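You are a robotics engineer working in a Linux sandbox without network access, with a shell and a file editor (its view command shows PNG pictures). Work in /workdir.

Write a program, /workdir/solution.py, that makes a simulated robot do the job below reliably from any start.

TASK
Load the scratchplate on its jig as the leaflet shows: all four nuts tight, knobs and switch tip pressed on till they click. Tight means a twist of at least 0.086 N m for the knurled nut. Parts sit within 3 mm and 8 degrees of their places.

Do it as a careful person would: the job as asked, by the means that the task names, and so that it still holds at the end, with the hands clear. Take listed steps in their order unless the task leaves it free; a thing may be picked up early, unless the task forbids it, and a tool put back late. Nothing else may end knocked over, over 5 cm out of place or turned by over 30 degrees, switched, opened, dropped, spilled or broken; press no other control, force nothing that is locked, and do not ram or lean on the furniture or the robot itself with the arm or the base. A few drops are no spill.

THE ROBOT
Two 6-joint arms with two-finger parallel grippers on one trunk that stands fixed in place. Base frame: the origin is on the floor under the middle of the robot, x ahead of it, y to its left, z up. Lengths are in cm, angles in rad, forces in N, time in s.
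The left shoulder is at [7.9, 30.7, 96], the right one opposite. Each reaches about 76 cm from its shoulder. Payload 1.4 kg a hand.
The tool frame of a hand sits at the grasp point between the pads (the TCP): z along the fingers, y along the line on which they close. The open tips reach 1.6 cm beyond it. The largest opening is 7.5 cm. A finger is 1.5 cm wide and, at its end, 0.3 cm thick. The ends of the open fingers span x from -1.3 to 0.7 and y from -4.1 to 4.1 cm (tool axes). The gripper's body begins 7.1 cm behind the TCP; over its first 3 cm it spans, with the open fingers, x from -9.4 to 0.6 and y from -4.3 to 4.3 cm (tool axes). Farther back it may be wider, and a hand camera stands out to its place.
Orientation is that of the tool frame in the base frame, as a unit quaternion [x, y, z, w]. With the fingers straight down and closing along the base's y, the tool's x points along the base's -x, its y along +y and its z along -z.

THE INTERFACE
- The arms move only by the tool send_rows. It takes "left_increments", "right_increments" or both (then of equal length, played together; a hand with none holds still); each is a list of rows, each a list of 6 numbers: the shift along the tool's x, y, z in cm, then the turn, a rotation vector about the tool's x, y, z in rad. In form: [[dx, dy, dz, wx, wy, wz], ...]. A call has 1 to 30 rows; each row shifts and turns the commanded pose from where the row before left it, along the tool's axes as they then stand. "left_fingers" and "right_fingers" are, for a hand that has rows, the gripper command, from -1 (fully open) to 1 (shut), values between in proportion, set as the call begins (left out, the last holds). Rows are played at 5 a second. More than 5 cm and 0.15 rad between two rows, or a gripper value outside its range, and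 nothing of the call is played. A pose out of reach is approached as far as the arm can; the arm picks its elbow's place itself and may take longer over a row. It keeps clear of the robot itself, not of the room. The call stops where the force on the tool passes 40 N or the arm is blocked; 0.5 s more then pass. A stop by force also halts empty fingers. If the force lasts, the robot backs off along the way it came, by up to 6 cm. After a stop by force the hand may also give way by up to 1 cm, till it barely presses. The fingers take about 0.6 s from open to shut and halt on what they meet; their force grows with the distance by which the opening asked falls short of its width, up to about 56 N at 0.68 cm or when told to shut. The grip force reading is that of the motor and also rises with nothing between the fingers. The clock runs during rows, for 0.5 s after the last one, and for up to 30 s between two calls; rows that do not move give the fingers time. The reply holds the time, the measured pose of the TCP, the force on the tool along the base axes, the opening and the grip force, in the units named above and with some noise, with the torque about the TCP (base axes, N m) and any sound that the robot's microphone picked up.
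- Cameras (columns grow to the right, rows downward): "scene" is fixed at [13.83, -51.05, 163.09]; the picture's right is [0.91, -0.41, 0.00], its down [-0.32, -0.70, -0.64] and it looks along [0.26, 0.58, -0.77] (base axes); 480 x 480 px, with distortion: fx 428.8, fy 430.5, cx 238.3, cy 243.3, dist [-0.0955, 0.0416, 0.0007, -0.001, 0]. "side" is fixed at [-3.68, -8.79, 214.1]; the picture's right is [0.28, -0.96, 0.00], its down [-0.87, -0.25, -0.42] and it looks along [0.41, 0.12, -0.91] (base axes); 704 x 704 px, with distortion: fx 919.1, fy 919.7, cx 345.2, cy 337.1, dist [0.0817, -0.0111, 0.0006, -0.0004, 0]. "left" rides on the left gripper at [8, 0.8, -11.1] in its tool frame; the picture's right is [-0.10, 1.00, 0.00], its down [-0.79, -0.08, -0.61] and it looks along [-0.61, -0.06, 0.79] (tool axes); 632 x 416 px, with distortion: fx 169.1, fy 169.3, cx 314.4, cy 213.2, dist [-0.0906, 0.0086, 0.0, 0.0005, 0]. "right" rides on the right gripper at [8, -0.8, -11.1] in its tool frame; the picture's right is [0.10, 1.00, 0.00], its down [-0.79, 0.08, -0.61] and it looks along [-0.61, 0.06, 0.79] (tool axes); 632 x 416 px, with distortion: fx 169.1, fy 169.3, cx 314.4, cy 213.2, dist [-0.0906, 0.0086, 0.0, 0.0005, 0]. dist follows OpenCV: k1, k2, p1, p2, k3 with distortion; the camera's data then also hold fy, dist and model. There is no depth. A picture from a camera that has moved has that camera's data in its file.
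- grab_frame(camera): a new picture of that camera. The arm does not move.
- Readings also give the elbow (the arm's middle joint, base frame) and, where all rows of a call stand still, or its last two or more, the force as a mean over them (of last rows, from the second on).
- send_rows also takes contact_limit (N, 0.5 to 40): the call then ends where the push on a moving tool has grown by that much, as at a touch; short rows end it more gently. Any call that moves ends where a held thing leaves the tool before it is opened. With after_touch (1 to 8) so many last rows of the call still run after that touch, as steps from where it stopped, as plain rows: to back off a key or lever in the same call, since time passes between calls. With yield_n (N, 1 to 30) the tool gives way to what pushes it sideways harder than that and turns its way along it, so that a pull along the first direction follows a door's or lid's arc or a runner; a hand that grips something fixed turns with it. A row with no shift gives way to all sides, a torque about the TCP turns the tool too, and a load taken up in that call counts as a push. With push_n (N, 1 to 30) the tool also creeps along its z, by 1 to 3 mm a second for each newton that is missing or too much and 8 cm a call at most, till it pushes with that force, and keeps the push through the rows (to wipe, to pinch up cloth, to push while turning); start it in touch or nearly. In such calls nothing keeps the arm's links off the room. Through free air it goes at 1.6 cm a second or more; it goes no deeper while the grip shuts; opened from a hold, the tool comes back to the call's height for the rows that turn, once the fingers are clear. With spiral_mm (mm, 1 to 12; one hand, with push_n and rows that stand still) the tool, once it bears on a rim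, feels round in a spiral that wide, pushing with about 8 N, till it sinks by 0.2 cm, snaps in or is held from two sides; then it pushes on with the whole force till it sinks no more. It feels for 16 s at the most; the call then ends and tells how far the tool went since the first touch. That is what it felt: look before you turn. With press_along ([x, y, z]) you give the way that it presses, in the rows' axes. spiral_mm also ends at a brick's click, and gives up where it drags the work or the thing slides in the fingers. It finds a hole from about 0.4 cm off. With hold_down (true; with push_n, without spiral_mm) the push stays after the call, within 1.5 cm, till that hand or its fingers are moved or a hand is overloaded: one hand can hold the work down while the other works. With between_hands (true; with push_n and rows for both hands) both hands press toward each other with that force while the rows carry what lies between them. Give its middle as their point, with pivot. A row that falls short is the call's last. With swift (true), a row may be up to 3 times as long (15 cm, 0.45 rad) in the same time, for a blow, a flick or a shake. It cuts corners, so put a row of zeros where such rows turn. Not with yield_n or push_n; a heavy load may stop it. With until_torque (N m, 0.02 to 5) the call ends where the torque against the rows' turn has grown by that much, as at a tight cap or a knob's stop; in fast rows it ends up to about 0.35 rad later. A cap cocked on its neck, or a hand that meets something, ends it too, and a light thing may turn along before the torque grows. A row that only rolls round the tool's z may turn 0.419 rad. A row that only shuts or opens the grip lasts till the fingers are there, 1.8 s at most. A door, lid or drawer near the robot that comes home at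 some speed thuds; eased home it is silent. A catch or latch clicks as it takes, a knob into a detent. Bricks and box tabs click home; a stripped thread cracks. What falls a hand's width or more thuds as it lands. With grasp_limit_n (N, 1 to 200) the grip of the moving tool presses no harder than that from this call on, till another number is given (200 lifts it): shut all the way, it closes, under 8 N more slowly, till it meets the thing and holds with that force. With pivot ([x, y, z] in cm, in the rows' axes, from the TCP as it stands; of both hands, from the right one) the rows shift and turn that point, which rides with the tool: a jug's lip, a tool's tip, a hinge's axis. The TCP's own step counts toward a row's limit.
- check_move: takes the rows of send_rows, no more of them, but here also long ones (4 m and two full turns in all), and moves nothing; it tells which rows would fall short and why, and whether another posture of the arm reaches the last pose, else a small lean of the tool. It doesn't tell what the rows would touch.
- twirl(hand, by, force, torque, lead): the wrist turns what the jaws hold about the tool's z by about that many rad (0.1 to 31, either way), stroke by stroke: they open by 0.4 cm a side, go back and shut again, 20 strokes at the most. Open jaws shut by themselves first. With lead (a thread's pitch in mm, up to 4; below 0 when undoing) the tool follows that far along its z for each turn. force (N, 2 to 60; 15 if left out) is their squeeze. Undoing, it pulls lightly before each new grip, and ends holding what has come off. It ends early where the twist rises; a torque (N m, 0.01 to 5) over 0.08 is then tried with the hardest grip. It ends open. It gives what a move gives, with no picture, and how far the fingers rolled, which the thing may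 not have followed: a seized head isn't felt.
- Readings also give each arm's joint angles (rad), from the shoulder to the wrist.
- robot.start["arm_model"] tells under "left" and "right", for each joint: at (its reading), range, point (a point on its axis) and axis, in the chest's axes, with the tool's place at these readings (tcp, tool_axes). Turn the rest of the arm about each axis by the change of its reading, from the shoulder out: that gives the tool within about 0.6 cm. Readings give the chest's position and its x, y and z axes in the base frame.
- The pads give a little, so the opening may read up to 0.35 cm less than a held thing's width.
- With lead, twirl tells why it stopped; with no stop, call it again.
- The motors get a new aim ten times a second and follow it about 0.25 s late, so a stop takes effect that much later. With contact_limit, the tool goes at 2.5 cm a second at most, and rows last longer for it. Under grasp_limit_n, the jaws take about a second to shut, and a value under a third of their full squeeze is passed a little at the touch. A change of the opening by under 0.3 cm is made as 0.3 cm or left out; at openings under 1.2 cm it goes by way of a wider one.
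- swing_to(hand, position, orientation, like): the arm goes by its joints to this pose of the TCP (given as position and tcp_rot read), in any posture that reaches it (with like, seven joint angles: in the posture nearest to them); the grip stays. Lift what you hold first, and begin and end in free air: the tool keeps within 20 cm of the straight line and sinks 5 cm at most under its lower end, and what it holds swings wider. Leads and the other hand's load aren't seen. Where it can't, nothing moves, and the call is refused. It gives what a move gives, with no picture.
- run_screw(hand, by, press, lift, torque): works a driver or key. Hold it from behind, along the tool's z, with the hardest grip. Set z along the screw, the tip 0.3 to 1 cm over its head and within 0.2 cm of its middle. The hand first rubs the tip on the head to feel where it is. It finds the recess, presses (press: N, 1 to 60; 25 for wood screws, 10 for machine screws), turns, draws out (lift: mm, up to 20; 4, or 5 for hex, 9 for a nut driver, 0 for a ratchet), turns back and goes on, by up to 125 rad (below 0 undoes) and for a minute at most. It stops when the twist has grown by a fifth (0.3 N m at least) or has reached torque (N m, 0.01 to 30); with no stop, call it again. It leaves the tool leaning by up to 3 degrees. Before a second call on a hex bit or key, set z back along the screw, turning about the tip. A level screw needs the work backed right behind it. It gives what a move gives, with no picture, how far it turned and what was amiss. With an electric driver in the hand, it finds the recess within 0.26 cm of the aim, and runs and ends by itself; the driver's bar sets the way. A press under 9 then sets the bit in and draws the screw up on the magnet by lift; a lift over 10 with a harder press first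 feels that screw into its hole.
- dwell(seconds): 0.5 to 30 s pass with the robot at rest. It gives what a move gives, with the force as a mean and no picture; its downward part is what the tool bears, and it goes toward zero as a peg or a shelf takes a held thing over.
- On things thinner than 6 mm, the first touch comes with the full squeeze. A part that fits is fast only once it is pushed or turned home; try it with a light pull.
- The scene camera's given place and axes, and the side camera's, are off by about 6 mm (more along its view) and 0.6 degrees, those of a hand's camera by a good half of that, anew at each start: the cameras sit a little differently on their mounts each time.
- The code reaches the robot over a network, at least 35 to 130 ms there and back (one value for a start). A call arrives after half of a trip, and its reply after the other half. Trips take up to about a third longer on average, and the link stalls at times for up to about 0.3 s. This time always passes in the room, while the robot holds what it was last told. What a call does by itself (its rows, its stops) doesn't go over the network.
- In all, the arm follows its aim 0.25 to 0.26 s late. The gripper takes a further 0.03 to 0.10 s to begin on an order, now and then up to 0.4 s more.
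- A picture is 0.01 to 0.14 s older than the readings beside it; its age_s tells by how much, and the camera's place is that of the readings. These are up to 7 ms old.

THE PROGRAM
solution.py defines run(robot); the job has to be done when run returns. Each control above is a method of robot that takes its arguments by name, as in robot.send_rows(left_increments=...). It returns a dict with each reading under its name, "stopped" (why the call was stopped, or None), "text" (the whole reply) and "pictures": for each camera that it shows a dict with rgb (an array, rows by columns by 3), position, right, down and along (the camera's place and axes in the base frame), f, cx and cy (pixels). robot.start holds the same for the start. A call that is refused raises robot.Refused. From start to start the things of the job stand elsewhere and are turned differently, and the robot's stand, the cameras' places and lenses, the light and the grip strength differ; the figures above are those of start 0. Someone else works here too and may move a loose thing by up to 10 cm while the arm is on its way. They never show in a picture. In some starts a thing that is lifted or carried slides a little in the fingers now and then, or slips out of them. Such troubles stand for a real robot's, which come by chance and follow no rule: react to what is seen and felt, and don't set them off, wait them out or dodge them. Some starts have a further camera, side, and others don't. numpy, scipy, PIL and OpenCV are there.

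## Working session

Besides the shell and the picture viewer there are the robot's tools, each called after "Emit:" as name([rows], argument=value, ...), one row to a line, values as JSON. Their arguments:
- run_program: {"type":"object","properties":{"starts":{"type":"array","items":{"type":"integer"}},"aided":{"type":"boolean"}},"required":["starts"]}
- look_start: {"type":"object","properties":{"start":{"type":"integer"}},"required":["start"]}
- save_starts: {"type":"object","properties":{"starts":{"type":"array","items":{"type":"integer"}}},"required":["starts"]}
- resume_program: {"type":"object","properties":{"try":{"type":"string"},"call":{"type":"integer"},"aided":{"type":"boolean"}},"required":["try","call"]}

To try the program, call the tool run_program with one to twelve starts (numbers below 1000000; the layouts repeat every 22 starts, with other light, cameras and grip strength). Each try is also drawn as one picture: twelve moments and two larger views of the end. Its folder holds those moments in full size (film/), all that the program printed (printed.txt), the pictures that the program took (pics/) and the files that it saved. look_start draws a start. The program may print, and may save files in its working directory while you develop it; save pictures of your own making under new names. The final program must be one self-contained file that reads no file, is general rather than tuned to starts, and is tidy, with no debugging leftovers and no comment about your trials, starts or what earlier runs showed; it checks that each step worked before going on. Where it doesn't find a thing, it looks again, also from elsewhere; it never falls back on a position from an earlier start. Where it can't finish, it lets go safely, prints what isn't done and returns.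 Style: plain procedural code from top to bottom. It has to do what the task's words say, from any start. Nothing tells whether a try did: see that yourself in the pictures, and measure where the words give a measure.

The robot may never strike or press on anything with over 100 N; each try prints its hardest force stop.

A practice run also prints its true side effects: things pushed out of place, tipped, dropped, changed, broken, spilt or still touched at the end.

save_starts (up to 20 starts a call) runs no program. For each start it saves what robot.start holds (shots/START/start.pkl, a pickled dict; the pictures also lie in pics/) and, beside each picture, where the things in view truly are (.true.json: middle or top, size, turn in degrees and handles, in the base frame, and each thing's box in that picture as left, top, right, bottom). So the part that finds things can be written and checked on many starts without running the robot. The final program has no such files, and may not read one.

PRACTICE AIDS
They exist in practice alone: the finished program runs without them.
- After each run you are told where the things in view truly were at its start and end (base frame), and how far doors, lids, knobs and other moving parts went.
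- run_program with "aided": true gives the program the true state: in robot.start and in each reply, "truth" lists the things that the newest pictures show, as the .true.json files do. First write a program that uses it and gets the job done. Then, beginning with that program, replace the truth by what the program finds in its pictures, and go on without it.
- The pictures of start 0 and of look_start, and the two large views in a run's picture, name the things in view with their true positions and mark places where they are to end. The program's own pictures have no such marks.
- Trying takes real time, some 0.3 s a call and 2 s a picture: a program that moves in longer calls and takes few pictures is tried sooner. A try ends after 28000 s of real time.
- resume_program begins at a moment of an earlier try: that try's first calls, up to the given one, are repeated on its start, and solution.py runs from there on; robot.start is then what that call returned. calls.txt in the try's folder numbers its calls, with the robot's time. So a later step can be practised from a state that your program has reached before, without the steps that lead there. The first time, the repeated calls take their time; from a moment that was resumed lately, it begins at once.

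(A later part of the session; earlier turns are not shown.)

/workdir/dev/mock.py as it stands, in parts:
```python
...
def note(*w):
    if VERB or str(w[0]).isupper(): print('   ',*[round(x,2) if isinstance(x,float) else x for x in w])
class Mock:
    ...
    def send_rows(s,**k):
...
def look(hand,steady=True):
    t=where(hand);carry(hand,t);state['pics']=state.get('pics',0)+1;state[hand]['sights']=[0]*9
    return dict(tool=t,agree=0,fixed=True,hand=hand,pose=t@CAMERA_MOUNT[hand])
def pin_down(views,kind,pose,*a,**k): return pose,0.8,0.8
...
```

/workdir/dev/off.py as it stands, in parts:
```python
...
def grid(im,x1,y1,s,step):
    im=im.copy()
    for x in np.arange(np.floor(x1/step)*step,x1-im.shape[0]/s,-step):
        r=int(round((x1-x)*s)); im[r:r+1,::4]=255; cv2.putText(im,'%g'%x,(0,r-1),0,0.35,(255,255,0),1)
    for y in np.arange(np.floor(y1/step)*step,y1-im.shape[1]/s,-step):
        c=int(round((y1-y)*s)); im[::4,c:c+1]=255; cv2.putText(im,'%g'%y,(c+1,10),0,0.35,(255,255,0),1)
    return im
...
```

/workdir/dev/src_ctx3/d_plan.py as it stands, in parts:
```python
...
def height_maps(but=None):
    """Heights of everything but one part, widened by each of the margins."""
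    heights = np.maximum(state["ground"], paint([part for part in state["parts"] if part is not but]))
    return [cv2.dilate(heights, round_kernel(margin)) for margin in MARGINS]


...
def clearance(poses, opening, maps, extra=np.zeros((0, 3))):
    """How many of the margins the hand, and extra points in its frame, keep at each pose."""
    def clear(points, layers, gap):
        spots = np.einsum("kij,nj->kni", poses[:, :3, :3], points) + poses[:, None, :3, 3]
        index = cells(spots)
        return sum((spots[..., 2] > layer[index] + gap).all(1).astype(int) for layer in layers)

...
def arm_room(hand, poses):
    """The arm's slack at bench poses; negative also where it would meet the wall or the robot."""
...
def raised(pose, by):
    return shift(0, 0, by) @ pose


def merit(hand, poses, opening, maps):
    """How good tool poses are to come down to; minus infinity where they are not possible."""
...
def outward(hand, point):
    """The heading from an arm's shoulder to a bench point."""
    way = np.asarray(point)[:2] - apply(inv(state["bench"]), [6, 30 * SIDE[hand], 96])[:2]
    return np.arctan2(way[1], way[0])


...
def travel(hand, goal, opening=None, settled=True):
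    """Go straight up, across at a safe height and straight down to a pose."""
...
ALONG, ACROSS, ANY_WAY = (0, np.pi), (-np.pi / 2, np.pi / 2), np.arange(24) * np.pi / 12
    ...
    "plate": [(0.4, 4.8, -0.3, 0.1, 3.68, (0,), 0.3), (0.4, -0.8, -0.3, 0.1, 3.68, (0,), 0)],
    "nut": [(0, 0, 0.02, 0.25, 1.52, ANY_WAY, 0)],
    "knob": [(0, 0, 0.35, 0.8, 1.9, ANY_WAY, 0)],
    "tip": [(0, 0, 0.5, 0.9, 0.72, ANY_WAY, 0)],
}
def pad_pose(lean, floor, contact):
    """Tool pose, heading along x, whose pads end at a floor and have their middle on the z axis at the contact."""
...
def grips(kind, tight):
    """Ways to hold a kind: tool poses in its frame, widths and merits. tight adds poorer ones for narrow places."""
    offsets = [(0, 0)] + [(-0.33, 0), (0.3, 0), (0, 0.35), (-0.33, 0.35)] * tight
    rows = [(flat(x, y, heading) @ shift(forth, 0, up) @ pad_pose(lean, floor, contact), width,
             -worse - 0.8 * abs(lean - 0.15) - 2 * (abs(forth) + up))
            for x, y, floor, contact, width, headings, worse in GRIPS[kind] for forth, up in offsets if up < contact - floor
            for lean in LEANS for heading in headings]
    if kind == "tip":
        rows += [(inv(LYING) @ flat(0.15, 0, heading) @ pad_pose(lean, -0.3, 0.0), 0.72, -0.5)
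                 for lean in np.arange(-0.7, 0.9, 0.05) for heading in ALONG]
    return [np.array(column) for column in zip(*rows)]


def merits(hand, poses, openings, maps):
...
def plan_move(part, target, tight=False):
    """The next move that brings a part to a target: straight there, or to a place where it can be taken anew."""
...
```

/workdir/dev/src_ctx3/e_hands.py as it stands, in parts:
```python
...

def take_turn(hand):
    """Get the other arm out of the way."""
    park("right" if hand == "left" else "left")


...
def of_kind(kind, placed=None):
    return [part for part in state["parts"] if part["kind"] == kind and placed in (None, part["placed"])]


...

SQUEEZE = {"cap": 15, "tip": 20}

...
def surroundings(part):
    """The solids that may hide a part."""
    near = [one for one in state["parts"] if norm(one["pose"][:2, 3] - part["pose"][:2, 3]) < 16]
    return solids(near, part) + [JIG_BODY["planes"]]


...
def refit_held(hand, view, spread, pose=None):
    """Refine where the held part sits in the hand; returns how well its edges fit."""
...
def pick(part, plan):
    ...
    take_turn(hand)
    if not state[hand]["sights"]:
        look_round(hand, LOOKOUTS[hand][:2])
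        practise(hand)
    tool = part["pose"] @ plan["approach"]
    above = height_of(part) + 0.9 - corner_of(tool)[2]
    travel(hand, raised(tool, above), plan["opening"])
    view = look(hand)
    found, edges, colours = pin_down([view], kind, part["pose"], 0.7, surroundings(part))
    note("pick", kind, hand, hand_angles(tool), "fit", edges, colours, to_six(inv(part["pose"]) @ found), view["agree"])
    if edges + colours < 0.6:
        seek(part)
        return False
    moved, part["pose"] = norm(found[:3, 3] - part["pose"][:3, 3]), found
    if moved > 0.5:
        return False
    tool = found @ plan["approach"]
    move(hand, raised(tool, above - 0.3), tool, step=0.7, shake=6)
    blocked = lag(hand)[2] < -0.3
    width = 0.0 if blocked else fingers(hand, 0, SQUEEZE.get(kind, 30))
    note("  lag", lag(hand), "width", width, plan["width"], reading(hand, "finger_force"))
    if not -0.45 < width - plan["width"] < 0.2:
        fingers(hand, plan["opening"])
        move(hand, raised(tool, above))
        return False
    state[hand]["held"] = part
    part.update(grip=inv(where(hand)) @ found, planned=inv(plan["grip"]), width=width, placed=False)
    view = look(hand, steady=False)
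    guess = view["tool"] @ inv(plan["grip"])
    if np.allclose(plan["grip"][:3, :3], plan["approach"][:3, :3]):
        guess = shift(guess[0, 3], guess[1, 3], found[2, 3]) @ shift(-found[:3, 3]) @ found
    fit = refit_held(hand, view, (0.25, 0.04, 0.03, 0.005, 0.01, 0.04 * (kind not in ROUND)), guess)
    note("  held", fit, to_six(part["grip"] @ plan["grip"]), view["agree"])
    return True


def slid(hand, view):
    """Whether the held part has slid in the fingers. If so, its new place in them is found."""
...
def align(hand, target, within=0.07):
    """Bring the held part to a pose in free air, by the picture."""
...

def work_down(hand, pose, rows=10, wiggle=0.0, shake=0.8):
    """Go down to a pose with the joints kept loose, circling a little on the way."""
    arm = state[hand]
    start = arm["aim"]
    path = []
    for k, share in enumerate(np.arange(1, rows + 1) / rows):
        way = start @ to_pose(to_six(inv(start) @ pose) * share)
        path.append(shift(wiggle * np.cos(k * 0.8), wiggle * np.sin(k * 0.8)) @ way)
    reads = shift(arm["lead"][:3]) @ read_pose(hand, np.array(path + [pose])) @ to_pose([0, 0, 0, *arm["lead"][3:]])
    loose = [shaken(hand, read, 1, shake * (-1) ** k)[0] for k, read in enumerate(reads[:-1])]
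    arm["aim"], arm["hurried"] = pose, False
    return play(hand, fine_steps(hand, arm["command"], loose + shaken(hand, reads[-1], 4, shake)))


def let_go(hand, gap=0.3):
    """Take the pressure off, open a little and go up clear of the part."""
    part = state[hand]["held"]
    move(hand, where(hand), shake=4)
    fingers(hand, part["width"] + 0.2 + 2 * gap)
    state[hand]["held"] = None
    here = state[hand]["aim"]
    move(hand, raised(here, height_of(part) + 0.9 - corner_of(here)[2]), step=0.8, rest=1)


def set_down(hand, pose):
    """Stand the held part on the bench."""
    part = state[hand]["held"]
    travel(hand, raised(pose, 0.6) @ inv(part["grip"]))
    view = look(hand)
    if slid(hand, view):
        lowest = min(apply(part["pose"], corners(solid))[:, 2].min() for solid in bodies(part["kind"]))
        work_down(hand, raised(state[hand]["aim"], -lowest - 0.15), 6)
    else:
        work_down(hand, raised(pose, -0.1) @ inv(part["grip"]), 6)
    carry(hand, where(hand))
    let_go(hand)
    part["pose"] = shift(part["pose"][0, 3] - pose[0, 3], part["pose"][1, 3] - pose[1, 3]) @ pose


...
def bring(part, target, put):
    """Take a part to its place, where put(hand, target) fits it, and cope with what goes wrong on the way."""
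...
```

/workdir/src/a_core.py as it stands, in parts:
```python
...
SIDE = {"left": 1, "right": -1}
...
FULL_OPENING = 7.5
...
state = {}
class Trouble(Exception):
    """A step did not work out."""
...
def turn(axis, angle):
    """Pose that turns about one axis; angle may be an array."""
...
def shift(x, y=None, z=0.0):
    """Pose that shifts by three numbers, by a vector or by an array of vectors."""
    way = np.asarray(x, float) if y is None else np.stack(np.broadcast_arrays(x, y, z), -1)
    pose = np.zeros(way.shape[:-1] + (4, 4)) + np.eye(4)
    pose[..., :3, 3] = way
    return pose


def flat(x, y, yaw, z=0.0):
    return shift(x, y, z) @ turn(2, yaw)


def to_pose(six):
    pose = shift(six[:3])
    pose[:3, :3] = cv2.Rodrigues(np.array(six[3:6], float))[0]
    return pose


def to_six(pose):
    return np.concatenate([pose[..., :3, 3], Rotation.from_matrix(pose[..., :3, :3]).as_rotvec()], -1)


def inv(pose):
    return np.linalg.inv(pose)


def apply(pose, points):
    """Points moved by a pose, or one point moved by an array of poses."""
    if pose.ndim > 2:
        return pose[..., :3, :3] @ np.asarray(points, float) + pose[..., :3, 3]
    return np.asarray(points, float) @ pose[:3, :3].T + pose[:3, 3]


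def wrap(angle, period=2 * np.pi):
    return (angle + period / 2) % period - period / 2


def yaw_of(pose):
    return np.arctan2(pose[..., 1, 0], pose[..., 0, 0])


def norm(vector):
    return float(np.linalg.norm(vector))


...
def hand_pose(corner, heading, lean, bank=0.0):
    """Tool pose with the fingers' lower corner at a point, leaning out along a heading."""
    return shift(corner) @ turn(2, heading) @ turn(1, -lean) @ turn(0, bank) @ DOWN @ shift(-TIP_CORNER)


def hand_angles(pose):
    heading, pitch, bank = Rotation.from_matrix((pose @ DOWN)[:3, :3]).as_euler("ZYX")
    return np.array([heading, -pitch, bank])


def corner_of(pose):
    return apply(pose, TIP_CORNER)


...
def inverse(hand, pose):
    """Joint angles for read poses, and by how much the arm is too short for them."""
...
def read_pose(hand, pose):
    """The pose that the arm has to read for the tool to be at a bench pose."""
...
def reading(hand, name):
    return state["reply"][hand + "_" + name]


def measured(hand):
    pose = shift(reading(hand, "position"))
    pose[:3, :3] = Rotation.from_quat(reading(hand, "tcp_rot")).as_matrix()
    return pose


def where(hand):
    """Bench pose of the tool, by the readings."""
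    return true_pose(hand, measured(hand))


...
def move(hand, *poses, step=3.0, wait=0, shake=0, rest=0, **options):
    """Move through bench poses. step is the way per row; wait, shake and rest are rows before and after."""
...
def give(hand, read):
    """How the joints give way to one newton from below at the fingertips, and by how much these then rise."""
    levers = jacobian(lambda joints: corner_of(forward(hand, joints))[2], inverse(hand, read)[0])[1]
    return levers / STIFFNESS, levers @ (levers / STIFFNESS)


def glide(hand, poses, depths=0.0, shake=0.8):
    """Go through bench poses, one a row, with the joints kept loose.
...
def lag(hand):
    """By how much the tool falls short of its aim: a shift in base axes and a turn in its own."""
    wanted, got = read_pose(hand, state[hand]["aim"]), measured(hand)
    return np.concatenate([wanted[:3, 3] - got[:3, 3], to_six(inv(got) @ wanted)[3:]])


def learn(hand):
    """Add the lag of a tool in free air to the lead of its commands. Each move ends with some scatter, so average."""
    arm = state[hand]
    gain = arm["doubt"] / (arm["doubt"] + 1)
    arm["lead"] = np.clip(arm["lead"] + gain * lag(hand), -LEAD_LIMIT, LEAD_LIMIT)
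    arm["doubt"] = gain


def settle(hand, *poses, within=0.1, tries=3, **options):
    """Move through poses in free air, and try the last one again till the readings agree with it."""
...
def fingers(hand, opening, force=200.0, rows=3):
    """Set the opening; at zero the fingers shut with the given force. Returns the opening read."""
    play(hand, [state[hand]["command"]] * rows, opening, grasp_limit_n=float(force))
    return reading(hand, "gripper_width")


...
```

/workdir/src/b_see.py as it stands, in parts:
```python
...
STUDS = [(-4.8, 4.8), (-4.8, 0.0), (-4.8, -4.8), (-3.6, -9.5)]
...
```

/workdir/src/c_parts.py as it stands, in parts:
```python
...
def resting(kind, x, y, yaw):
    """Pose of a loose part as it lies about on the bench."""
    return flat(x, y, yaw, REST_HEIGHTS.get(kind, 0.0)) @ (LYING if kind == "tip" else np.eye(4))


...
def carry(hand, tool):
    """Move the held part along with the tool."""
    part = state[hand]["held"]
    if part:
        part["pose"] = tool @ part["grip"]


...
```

```bash
cd /workdir; python3 - <<'E'
p='src/e_hands.py';s=open(p).read()
a=s.index('def work_down');b=s.index('def let_go')
s=s[:a]+'''def descend(hand, pose, wiggle=0.04):
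    """Go slowly down to a pose, circling a little on the way."""
    start = state[hand]["aim"]
    way = to_six(inv(start) @ pose)
    count = 3 + int(6 * norm(way[:3]))
    path = [shift(wiggle * np.cos(k), wiggle * np.sin(k)) @ start @ to_pose(way * k / count) for k in range(1, count)]
    return glide(hand, path + [pose])


def rub(hand, pose, pivot, goal, sizes, twist):
    """Press lightly and circle round a tool pose, following what gives way, till the fingers are down at a height."""
    angles = np.arange(1, 11) * np.pi / 5
    for k, size in enumerate(sizes):
        circle = flat(pivot[0] + size * np.cos(angles), pivot[1] + size * np.sin(angles), twist * np.sin(angles + 2.4 * k))
        glide(hand, circle @ shift(-pivot[0], -pivot[1]) @ pose, 0.35)
        height = corner_of(where(hand))[2]
        note("    rub", size, height - goal, lag(hand)[:3])
        if height < goal:
            return True
        pose = raised(pose, height - corner_of(pose)[2])
    return False


'''+s[b:]
s=s.replace('work_down(hand, raised(state[hand]["aim"], -lowest - 0.15), 6)','descend(hand, raised(state[hand]["aim"], -lowest - 0.15))')
s=s.replace('work_down(hand, raised(pose, -0.1) @ inv(part["grip"]), 6)','descend(hand, raised(pose, -0.1) @ inv(part["grip"]))')
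s=s.replace('''SQUEEZE = {"cap": 15, "tip": 20}''','''SQUEEZE = {"cap": 20, "pickup": 30, "plate": 30, "nut": 30}''').replace('SQUEEZE.get(kind, 30)','SQUEEZE.get(kind, 45)')
s=s.replace('''    found, edges, colours = pin_down([view], kind, part["pose"], 0.7, surroundings(part))
''','''    if kind == "tip":
        found = spot_tip(view, part["pose"])
        found, edges, colours = (part["pose"], 0.0, 0.0) if found is None else (found, 0.5, 0.5)
    else:
        found, edges, colours = pin_down([view], kind, part["pose"], 0.7, surroundings(part))
''')
s=s.replace('''    fit = refit_held(hand, view, (0.25''','''    if kind == "tip":
        found = spot_tip(view, guess)
        note("  tip held", None if found is None else to_six(inv(guess) @ found))
        part["grip"] = inv(view["tool"]) @ guess
        return True
    fit = refit_held(hand, view, (0.25''')
s=s.replace('''def take_turn(hand):''','''def vantage(hand, point, bearing):
    """A free pose from which the hand's camera sees a point closely and slantwise from a bearing, or None."""
    heading, lean, slant, distance = (grid.ravel() for grid in np.meshgrid(
        np.arange(24) * np.pi / 12, np.arange(-0.3, 1.0, 0.15), (0.6, 0.8), (11.0, 14.0, 18.0), indexing="ij"))
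    way = np.stack([np.cos(bearing) * np.cos(slant), np.sin(bearing) * np.cos(slant), np.sin(slant)], -1)
    cameras = hand_pose((0, 0, 0), heading, lean) @ state[hand]["mount"]
    cameras[:, :3, 3] = point + way * distance[:, None]
    poses, (right, down, along) = cameras @ inv(state[hand]["mount"]), apply(inv(cameras), point).T
    framed = (abs(right) < 1.1 * along) & (down < 0.8 * along) & (down > 0.1 * along) & (corner_of(poses)[:, 2] > point[2] + 1.5)
    scores = merit(hand, raised(poses, -0.7), FULL_OPENING, height_maps()) - 0.25 * distance - 2 * slant - abs(right / along)
    scores[~framed] = -np.inf
    return poses[np.argmax(scores)] if np.isfinite(scores.max()) else None


def take_turn(hand):''')
open(p,'w').write(s)
p='src/d_plan.py';s=open(p).read()
s=s.replace('''    "nut": [(0, 0, 0.02, 0.25, 1.52, ANY_WAY, 0)],''','''    "nut": [(0, 0, -0.2, 0.2, 1.52, ANY_WAY, 0), (0, 0, 0.04, 0.25, 1.52, ANY_WAY, 0.6)],''')
s=s.replace('''"tip": [(0, 0, 0.5, 0.9, 0.72, ANY_WAY, 0)],''','''"tip": [(0, 0, 0.5, 0.9, 0.84, ANY_WAY, 0)],''')
s=s.replace('''flat(0.15, 0, heading) @ pad_pose(lean, -0.3, 0.0), 0.72, -0.5)''','''flat(0, 0, heading) @ pad_pose(lean, -0.36, 0.0), 0.84, -0.5)''')
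open(p,'w').write(s)
E
cat > src/f_job.py <<'E'


# ------------------------------------------------------------- loose fits

# For each kind: the height of its underside when seated and when it first meets what takes it,
# and how far to turn it to and fro when it does not go in.
SEATS = {"pickup": (2.2, 2.6, 0.02), "cap": (2.42, 4.05, 0.025), "switch": (1.03, 2.6, 0.05), "pot": (2.1, 2.6, 0.13),
         "jack": (1.4, 2.6, 0.05)}


def come_over(hand, hover):
    """Carry the held part to a pose just over its place; False if it has slid in the fingers."""
    travel(hand, raised(hover, 1.1) @ inv(state[hand]["held"]["grip"]))
    if slid(hand, look(hand)):
        return False
    align(hand, hover)
    return True


def lower(hand, target, rim, twist=0.0):
    """Bring the held part past the rim at which it may catch, down to a target; False if it does not get there."""
    part = state[hand]["held"]
    drop = rim - target[2, 3]
    on_rim, hover = raised(target, drop), raised(target, drop + 0.2)
    if not come_over(hand, hover):
        return False
    for sizes in ((0.07, 0.14), (0.08, 0.15, 0.22, 0.15), (0.1, 0.2, 0.3, 0.37, 0.25, 0.15)):
        descend(hand, raised(on_rim, -min(drop + 0.12, 0.5)) @ inv(part["grip"]))
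        view = look(hand, steady=False)
        note("  first", to_six(inv(target) @ part["pose"]), view["agree"], tr(part))
        if part["pose"][2, 3] > rim - 0.27:
            tool = on_rim @ inv(part["grip"])
            move(hand, raised(tool, 0.25), tool, step=0.3)
            if rub(hand, tool, target[:2, 3], corner_of(tool)[2] - 0.27, sizes, twist):
                carry(hand, where(hand))
                part["grip"] = inv(where(hand)) @ raised(target, part["pose"][2, 3] - target[2, 3])
            view = look(hand, steady=False)
            note("  rubbed", to_six(inv(target) @ part["pose"]), view["agree"], tr(part))
        if target[2, 3] + 0.12 < part["pose"][2, 3] <= rim - 0.27:
            descend(hand, raised(target, -0.15) @ inv(part["grip"]), 0.06)
            view = look(hand, steady=False)
            note("  down", to_six(inv(target) @ part["pose"]), view["agree"], tr(part))
        if part["pose"][2, 3] < target[2, 3] + min(0.3, 0.45 * drop):
            return True
        move(hand, raised(hover, 0.2) @ inv(part["grip"]), step=0.4, rest=2)
        if slid(hand, look(hand)):
            return False
        align(hand, hover)
    return False


def insert(hand, target):
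    """Lower the held part into its pocket, or a cap over its pickup, and let go."""
    part = state[hand]["held"]
    if not lower(hand, target, *SEATS[part["kind"]][1:]):
        return False
    let_go(hand)
    part["pose"] = target
    return True


def load(kind, places):
    """Put the parts of a kind in their places, the easiest first."""
    for place in places:
        target = flat(*place, 0, SEATS[kind][0])
        bring(easiest_part(kind, target), target, insert)


def easiest_part(kind, target):
    def ease(part):
        try:
            return plan_move(part, target)["merit"]
        except Trouble:
            return -np.inf
    loose = of_kind(kind, False)
    if not loose:
        raise Trouble("a %s was not found" % kind)
    return max(loose, key=ease) if len(loose) > 1 else loose[0]
E
cat > src/g_fasten.py <<'E'


# -------------------------------------------------------------------- nuts

PLATE_TOP = 3.85
BUSHING_TOP = 4.32
SHAFT_TOPS = (5.96, 5.72, 5.72, None)
NUT_TWIST = 0.12


def stroke_arc(hand, stud, tool, widest=2.0):
    """The widest clockwise arc round a stud that a tool pose, given about the origin, can follow."""
    headings = outward(hand, stud) - hand_angles(tool)[0] + np.arange(1.5, -1.51, -0.1)
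    poses = flat(*stud, headings) @ tool
    joints = inverse(hand, read_pose(hand, poses))[0]
    maps = height_maps(state[hand]["held"])
    free = (arm_room(hand, poses) > 0.08) & (joints[:, 2] > 0.72) & (clearance(raised(poses, 0.1), 2.4, maps) > 0)
    runs = [run for run in np.split(np.arange(len(free)), np.flatnonzero(np.diff(free)) + 1) if free[run[0]]]
    run = max(runs, key=len, default=[])
    spare = max(0, len(run) - int(widest / 0.1) - 1) // 2
    return poses[run[spare:len(run) - spare]]


def nut_arc(hand, stud):
    """The arc for turning a nut, with the hand as upright as its reach allows."""
    arcs = [stroke_arc(hand, stud, pad_pose(lean, PLATE_TOP + 0.07, PLATE_TOP + 0.3)) for lean in np.arange(0.05, 0.8, 0.05)]
    arc = next((arc for arc in arcs if len(arc) > 8), max(arcs, key=len))
    if len(arc) < 4:
        raise Trouble("a nut is out of reach")
    return arc


def stroke(hand, arc, force, twist):
    """Shut on the nut and turn it along an arc, then open and go back. True if the twist rose to the given one."""
    move(hand, *arc[1:], wait=5, opening=0, grasp_limit_n=force, until_torque=twist)
    reply = state["reply"]
    note("  stroke", force, twist, reading(hand, "gripper_width"), reading(hand, "finger_force"), lag(hand)[:3],
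         reading(hand, "wrist_torque"), hand_angles(where(hand))[0] - hand_angles(arc[0])[0], reply["stopped"])
    heading = hand_angles(state[hand]["aim"])[0]
    back = [pose for pose in arc[::-1] if wrap(hand_angles(pose)[0] - heading) > 0.03]
    move(hand, *back or arc[:1], wait=2, opening=2.4, grasp_limit_n=200)
    if lag(hand)[2] > -0.15:
        learn(hand)
    return bool(reply["stopped"])


def spin(hand, pose, forth=0.55, aside=0.5, shake=0.3):
    """Roll a free nut on, with one pad and then the other."""
    steps = [(-forth, -aside), (-forth / 3, -aside), (forth / 3, -aside), (forth, -aside)]
    frame = turn(2, hand_angles(pose)[0])
    path = [shift(apply(frame, (way * x, way * y, 0))) @ pose for way in (1, -1) for x, y in steps]
    glide(hand, path * 3 + [pose], 0.0, shake)


def fasten_nut(hand, target):
    return True
E
cat > dev/e9.py <<'E'
def tn(stud):
    T=[t for t in state.get('truth',[]) if 'nut' in t['name']]
    B=np.array([64.75,23]);t=min(T,key=lambda t:norm(np.array(t['centre'][:2])-B-stud))
    return (np.array(t['centre'][:2])-B-stud).round(1).tolist(),t['yaw'],t['tilt'],t['foot_top_z']
def put_nut(h,target):
    part=state[h]['held'];stud=target[:2,3];i=int(np.argmin([norm(stud-s) for s in STUDS]))
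    arc=stroke_arc(h,stud,shift(0,0,BUSHING_TOP-0.1)@inv(part['grip']));note('first arc',len(arc),hand_angles(inv(part['grip'])))
    if len(arc)>1: target=raised(arc[0],0.1)@part['grip']
    target=flat(*stud,yaw_of(target),BUSHING_TOP)
    if not lower(h,target,SHAFT_TOPS[i] or BUSHING_TOP+0.6): return False
    if len(arc)>1: move(h,*[flat(*stud,yaw_of(p@part['grip']),BUSHING_TOP-0.15)@inv(part['grip']) for p in arc[1:]])
    let_go(h);part['pose']=target;look(h);note('rests',tn(stud))
    arc=nut_arc(h,stud);note('arc',len(arc),hand_angles(arc[0]),inverse(h,read_pose(h,arc))[0][:,2].round(2))
    mid=arc[len(arc)//2]
    travel(h,raised(mid,1.2),2.4);look(h);settle(h,raised(mid,0.3));move(h,*arc[len(arc)//2::-1])
    for k in range(2): stroke(h,arc,10,0.12)
    look(h,steady=False);note('two strokes',tn(stud))
    move(h,*arc[:len(arc)//2+1]);settle(h,mid);fingers(h,1.95)
    for P in SPINS:
        spin(h,mid,*P);look(h,steady=False);note('spin',P,tn(stud),lag(h)[:3],reading(h,'gripper_width'))
    move(h,*arc[len(arc)//2::-1],opening=2.4)
    n=0
    for k in range(30):
        F,Tq=((15,0.08),(15,0.08),(20,0.1),(25,0.12),(30,0.15),(40,0.2),(50,0.3),(56,0.5))[n]
        s=stroke(h,arc,F,Tq)
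        if s or n: n+=1
        if k%3==2 or n: look(h,steady=False);note(tn(stud))
        if n>7: break
    move(h,raised(state[h]['aim'],2.5))
    return True
def put_tip(h,target):
    part=state[h]['held']
    ok=lower(h,target,5.96);note('tip lower',ok)
    if not ok: raise Trouble('x')
    state['heard']=[]
    here=target@inv(part['grip'])
    for d in np.arange(0.3,3.5,0.3):
        glide(h,[here]*2,d,0.4);note('press',d,lag(h)[:3],corner_of(where(h))-corner_of(here),reading(h,'ft_force'),give(h,measured(h))[1])
        if state['heard']: break
    look(h,steady=False);let_go(h);look(h)
    return True
def main(robot):
    global SPINS
    resume(robot,'011_start35/state.pkl',381);h='left'
    for p in state['parts']:
        if p['kind']=='nut': p['pose'][2,3]=1.32
        if p['kind']=='pot': p['pose'][2,3]=2.1
    tip=of_kind('tip')[0];tip['pose']=resting('tip',*apply(tip['pose'],(0,0,.75))[:2],np.arctan2(tip['pose'][1,2],tip['pose'][0,2]))
    SPINS=[(0.55,0.5,0.3)]*2+[(0.55,0.7,0.3)]*2+[(0.8,0.5,0.3)]*2+[(0.55,0.5,0.0),(0.55,0.5,0.8)]
    T=flat(*STUDS[2],0,BUSHING_TOP);bring(easiest_part('nut',T),T,put_nut);checkpoint()
    ax=np.arctan2(tip['pose'][1,2],tip['pose'][0,2]);ev=0
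    for b in (ax,ax+np.pi):
        P=vantage(h,apply(tip['pose'],(0,0,.78)),b)
        if P is None: note('no vantage',b);continue
        travel(h,P,7.5,settled=False);v=look(h);Q=spot_tip(v,tip['pose'])
        note('tipview',b,hand_angles(P),v['agree'],Q is not None and (Q[:3,3],Q[:3,2],end_darkness(v,Q)))
        if Q is not None: d,e=end_darkness(v,Q);ev+=e*(d-0.65)
    if ev>0: tip['pose']=resting('tip',*apply(tip['pose'],(0,0,.78))[:2],ax+np.pi)
    bring(tip,flat(*STUDS[0],0,5.2),put_tip)
E
cat > dev/mock_extra.py <<'E'
def tr(p): return None
def tn(s): return None
def checkpoint(): pass
def spot_tip(v,p): return p
def end_darkness(v,p): return 0.0,1
def resume(robot,path,call):
    state.clear();state.update(pickle.load(open('/workdir/runs/'+path,'rb')));state.update(robot=robot,reply=robot.start)
    for h in SIDE: state[h].setdefault('doubt',9.0);state[h]['lead']=np.zeros(6);robot.P[h]=state[h]['command']=read_pose(h,state[h]['aim'])
    robot.send_rows()
    state['reply']=robot.r
E
V=1 python3 dev/mock.py dev/e9.py 35 | grep -v stroke | cut -c1-170
```

```text
== 35 [64. 22.]
    plan nut left True -0.2
    pick nut left [ 0.   0.4 -0. ] fit 0.8 0.8 [-0.  0.  0. -0. -0.  0.] 0
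      lag [-0. -0.  0.  0. -0. -0.] width 1.42 1.52 0.2
      held 0.9 [ 0. -0. -0. -0. -0. -0.] 0
    first arc 20 [-0.   0.4 -0. ]
      slid? 0.9 0.9 [-1.2 -0.  -1.2  0.  -0.3  0. ]
      align [-0. -0.  0. -0.  0. -0.] 0
      first [-0.  -0.   0.9 -0.   0.  -0. ] 0 None
      down [-0.   -0.   -0.15 -0.    0.   -0.  ] 0 None
    rests None
    arc 16 [0.56 0.35 0.  ] [0.76 0.8  0.83 0.86 0.88 0.89 0.9  0.91 0.91 0.9  0.89 0.88 0.86 0.83 0.8  0.76]
    spin (0.55, 0.5, 0.3) None [-0. -0.  0.] 1.95
    spin (0.55, 0.5, 0.3) None [-0. -0.  0.] 1.95
    spin (0.55, 0.7, 0.3) None [-0. -0. -0.] 1.95
    spin (0.55, 0.7, 0.3) None [-0. -0. -0.] 1.95
    spin (0.8, 0.5, 0.3) None [-0. -0. -0.] 1.95
    spin (0.8, 0.5, 0.3) None [-0. -0. -0.] 1.95
    spin (0.55, 0.5, 0.0) None [-0. -0. -0.] 1.95
    spin (0.55, 0.5, 0.8) None [-0. -0. -0.] 1.95
    None
    None
    None
    None
    None
    None
    None
    None
    None
    None
    no vantage 1.06
    no vantage 4.21
    plan tip right False -2.35
ecent call last):
  File "/workdir/dev/mock.py", line 42, in <module>
    try: main(r)
         ~~~~^^^
  File "<string>", line 59, in main
  File "SRC", line 1743, in bring
  File "/workdir/dev/mock.py", line 36, in pick
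    def pick(part,plan): state['mock_width']=plan['width']-0.1;return _pick(part,plan)
                                                                      ~~~~~^^^^^^^^^^^
  File "SRC", line 1592, in pick
  File "SRC", line 1493, in take_turn
  File "SRC", line 1318, in park
  File "SRC", line 301, in move
  File "SRC", line 290, in commands
Trouble: a pose is out of reach

   calls 94 pics 27 robot 386s cpu 7s
```

```bash
cd /workdir && ls && ls src dev runs && wc -l src/*.py && cat build.sh && cat dev/hooks.py
```

```text
__pycache__
build.sh
dev
pics
runs
shots
solution.py
src
start0
v
dev:
ba.py
ba0.pkl
ba1.pkl
base.py
close.pkl
col.py
det.py
det2.py
dims.py
dims2.py
e1.py
e2.py
e3.py
e4.py
e5.py
e6.py
e7.py
e8.py
e9.py
fing.pkl
fing.py
hooks.py
inst.pkl
inst.py
jigfit.py
k2.py
k3.py
k4.py
k5.py
kin0.py
kinfit.py
known0.pkl
known1.pkl
lib0.py
mock.py
mock_extra.py
obs.pkl
obs2.pkl
off.py
reloc.py
shape_try.py
src_ctx3
t1.py
t10.py
t11.py
t12.py
t13.py
t14.py
t15.py
t16.py
t17.py
t2.py
t3.py
t4.py
t5.py
t6.py
t7.py
t8.py
t9.py

runs:
003_start0
004_start0
004_start13
004_start16
004_start3
005_start0
006_start0
006_start3
007_start0
007_start18
007_start3
008_start23
008_start24
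008_start26
008_start27
008_start28
008_start30
008_start31
008_start32
008_start33
008_start35
008_start36
008_start43
009_start0
009_start26
009_start30
010_start0
010_start26
011_start27
011_start3
011_start30
011_start32
011_start35
011_start36
012_start35
013_start35
014_start35
015_start35
016_start35
017_start35

src:
a_core.py
b_see.py
c_parts.py
d_plan.py
e_hands.py
f_job.py
g_fasten.py
  368 src/a_core.py
  331 src/b_see.py
  445 src/c_parts.py
  313 src/d_plan.py
  300 src/e_hands.py
   78 src/f_job.py
   56 src/g_fasten.py
 1891 total
#!/bin/bash
cd /workdir; cat src/[a-y]_*.py dev/hooks.py "$@" > solution.py; python3 -m py_compile solution.py


import pickle as _pk, time as _time
_LOG=[];_OUT=open('out.txt','w');_T0=_time.time();_CALLS=[0]
np.set_printoptions(precision=3,suppress=True,linewidth=200)
def note(*w):
    print(f"[{_CALLS[0]} {state['reply']['time_s']:.0f}s]",*[round(x,3) if isinstance(x,float) else x for x in w],file=_OUT,flush=True)
class _Spy:
    def __init__(s,r): s.r=r;s.start=r.start;s.Refused=r.Refused
    def __getattr__(s,n):
        f=getattr(s.r,n)
        def g(**k):
            x=f(**k);_CALLS[0]+=1
            if n!='grab_frame':
                L=[l for l in x['text'].split('\n') if not l.startswith(('time_s','left_','right_','chest','left joints','right joints','stops so far'))]
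                if L and n!='check_move': note('  TEXT',n,' | '.join(L)[:600])
            if 'truth' in x and x['truth']: state['truth']=x['truth']
            return x
        return g
_look0=look
def look(*a,**k):
    v=_look0(*a,**k);v['call']=_CALLS[0];v['mount']=state[v['hand']]['mount'];v['bench']=state['bench'];v['truth']=state.get('truth')
    _LOG.append({k:x for k,x in v.items() if k not in('soft',)});return v
def save():
    _pk.dump(_LOG,open('views.pkl','wb'))
    _pk.dump({k:v for k,v in state.items() if k not in('robot',)},open('state.pkl','wb'))
    note('real',_time.time()-_T0)
def truth(name):
    return [inv(state['bench'])@flat(t['centre'][0],t['centre'][1],rad(t['yaw']),74) for t in state['robot'].start['truth'] if name in t['name']]
def run(robot):
    import traceback
    try: main(_Spy(robot))
    except Exception: print(traceback.format_exc()[-150:]);note(traceback.format_exc())
    save()
def tr(part):
    kind=part['kind'];T=[t for t in state.get('truth',[]) if {'pickup':'coil','pot':'potent','tip':'tip','switch':'toggle'}.get(kind,kind) in t['name']]
    if not T: return None
    n=[t['centre'] for t in state['robot'].start['truth'] if 'nut' in t['name']]
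    B=state['bench']
    if abs(yaw_of(B))<0.1 and len(n)==4: B=shift(n[0][0]+20.7,max(c[1] for c in n)+19.4,74)
    t=min(T,key=lambda t:norm(apply(inv(B),t['centre'])[:2]-part['pose'][:2,3]))
    return 'T',apply(inv(B),t['centre'])[:2].round(2).tolist(),t['yaw'],t['tilt'],np.round(np.array(t['foot_top_z'])-74,2).tolist()
def checkpoint():
    _pk.dump({k:v for k,v in state.items() if k not in('robot','reply')},open('ck%d.pkl'%_CALLS[0],'wb'));note('CK')
def resume(robot,path,call):
    state.clear();state.update(_pk.load(open('/workdir/runs/'+path,'rb')));state.update(robot=robot,reply=robot.start);_CALLS[0]=call
    for h in SIDE: state[h].setdefault('doubt',9.0)
```

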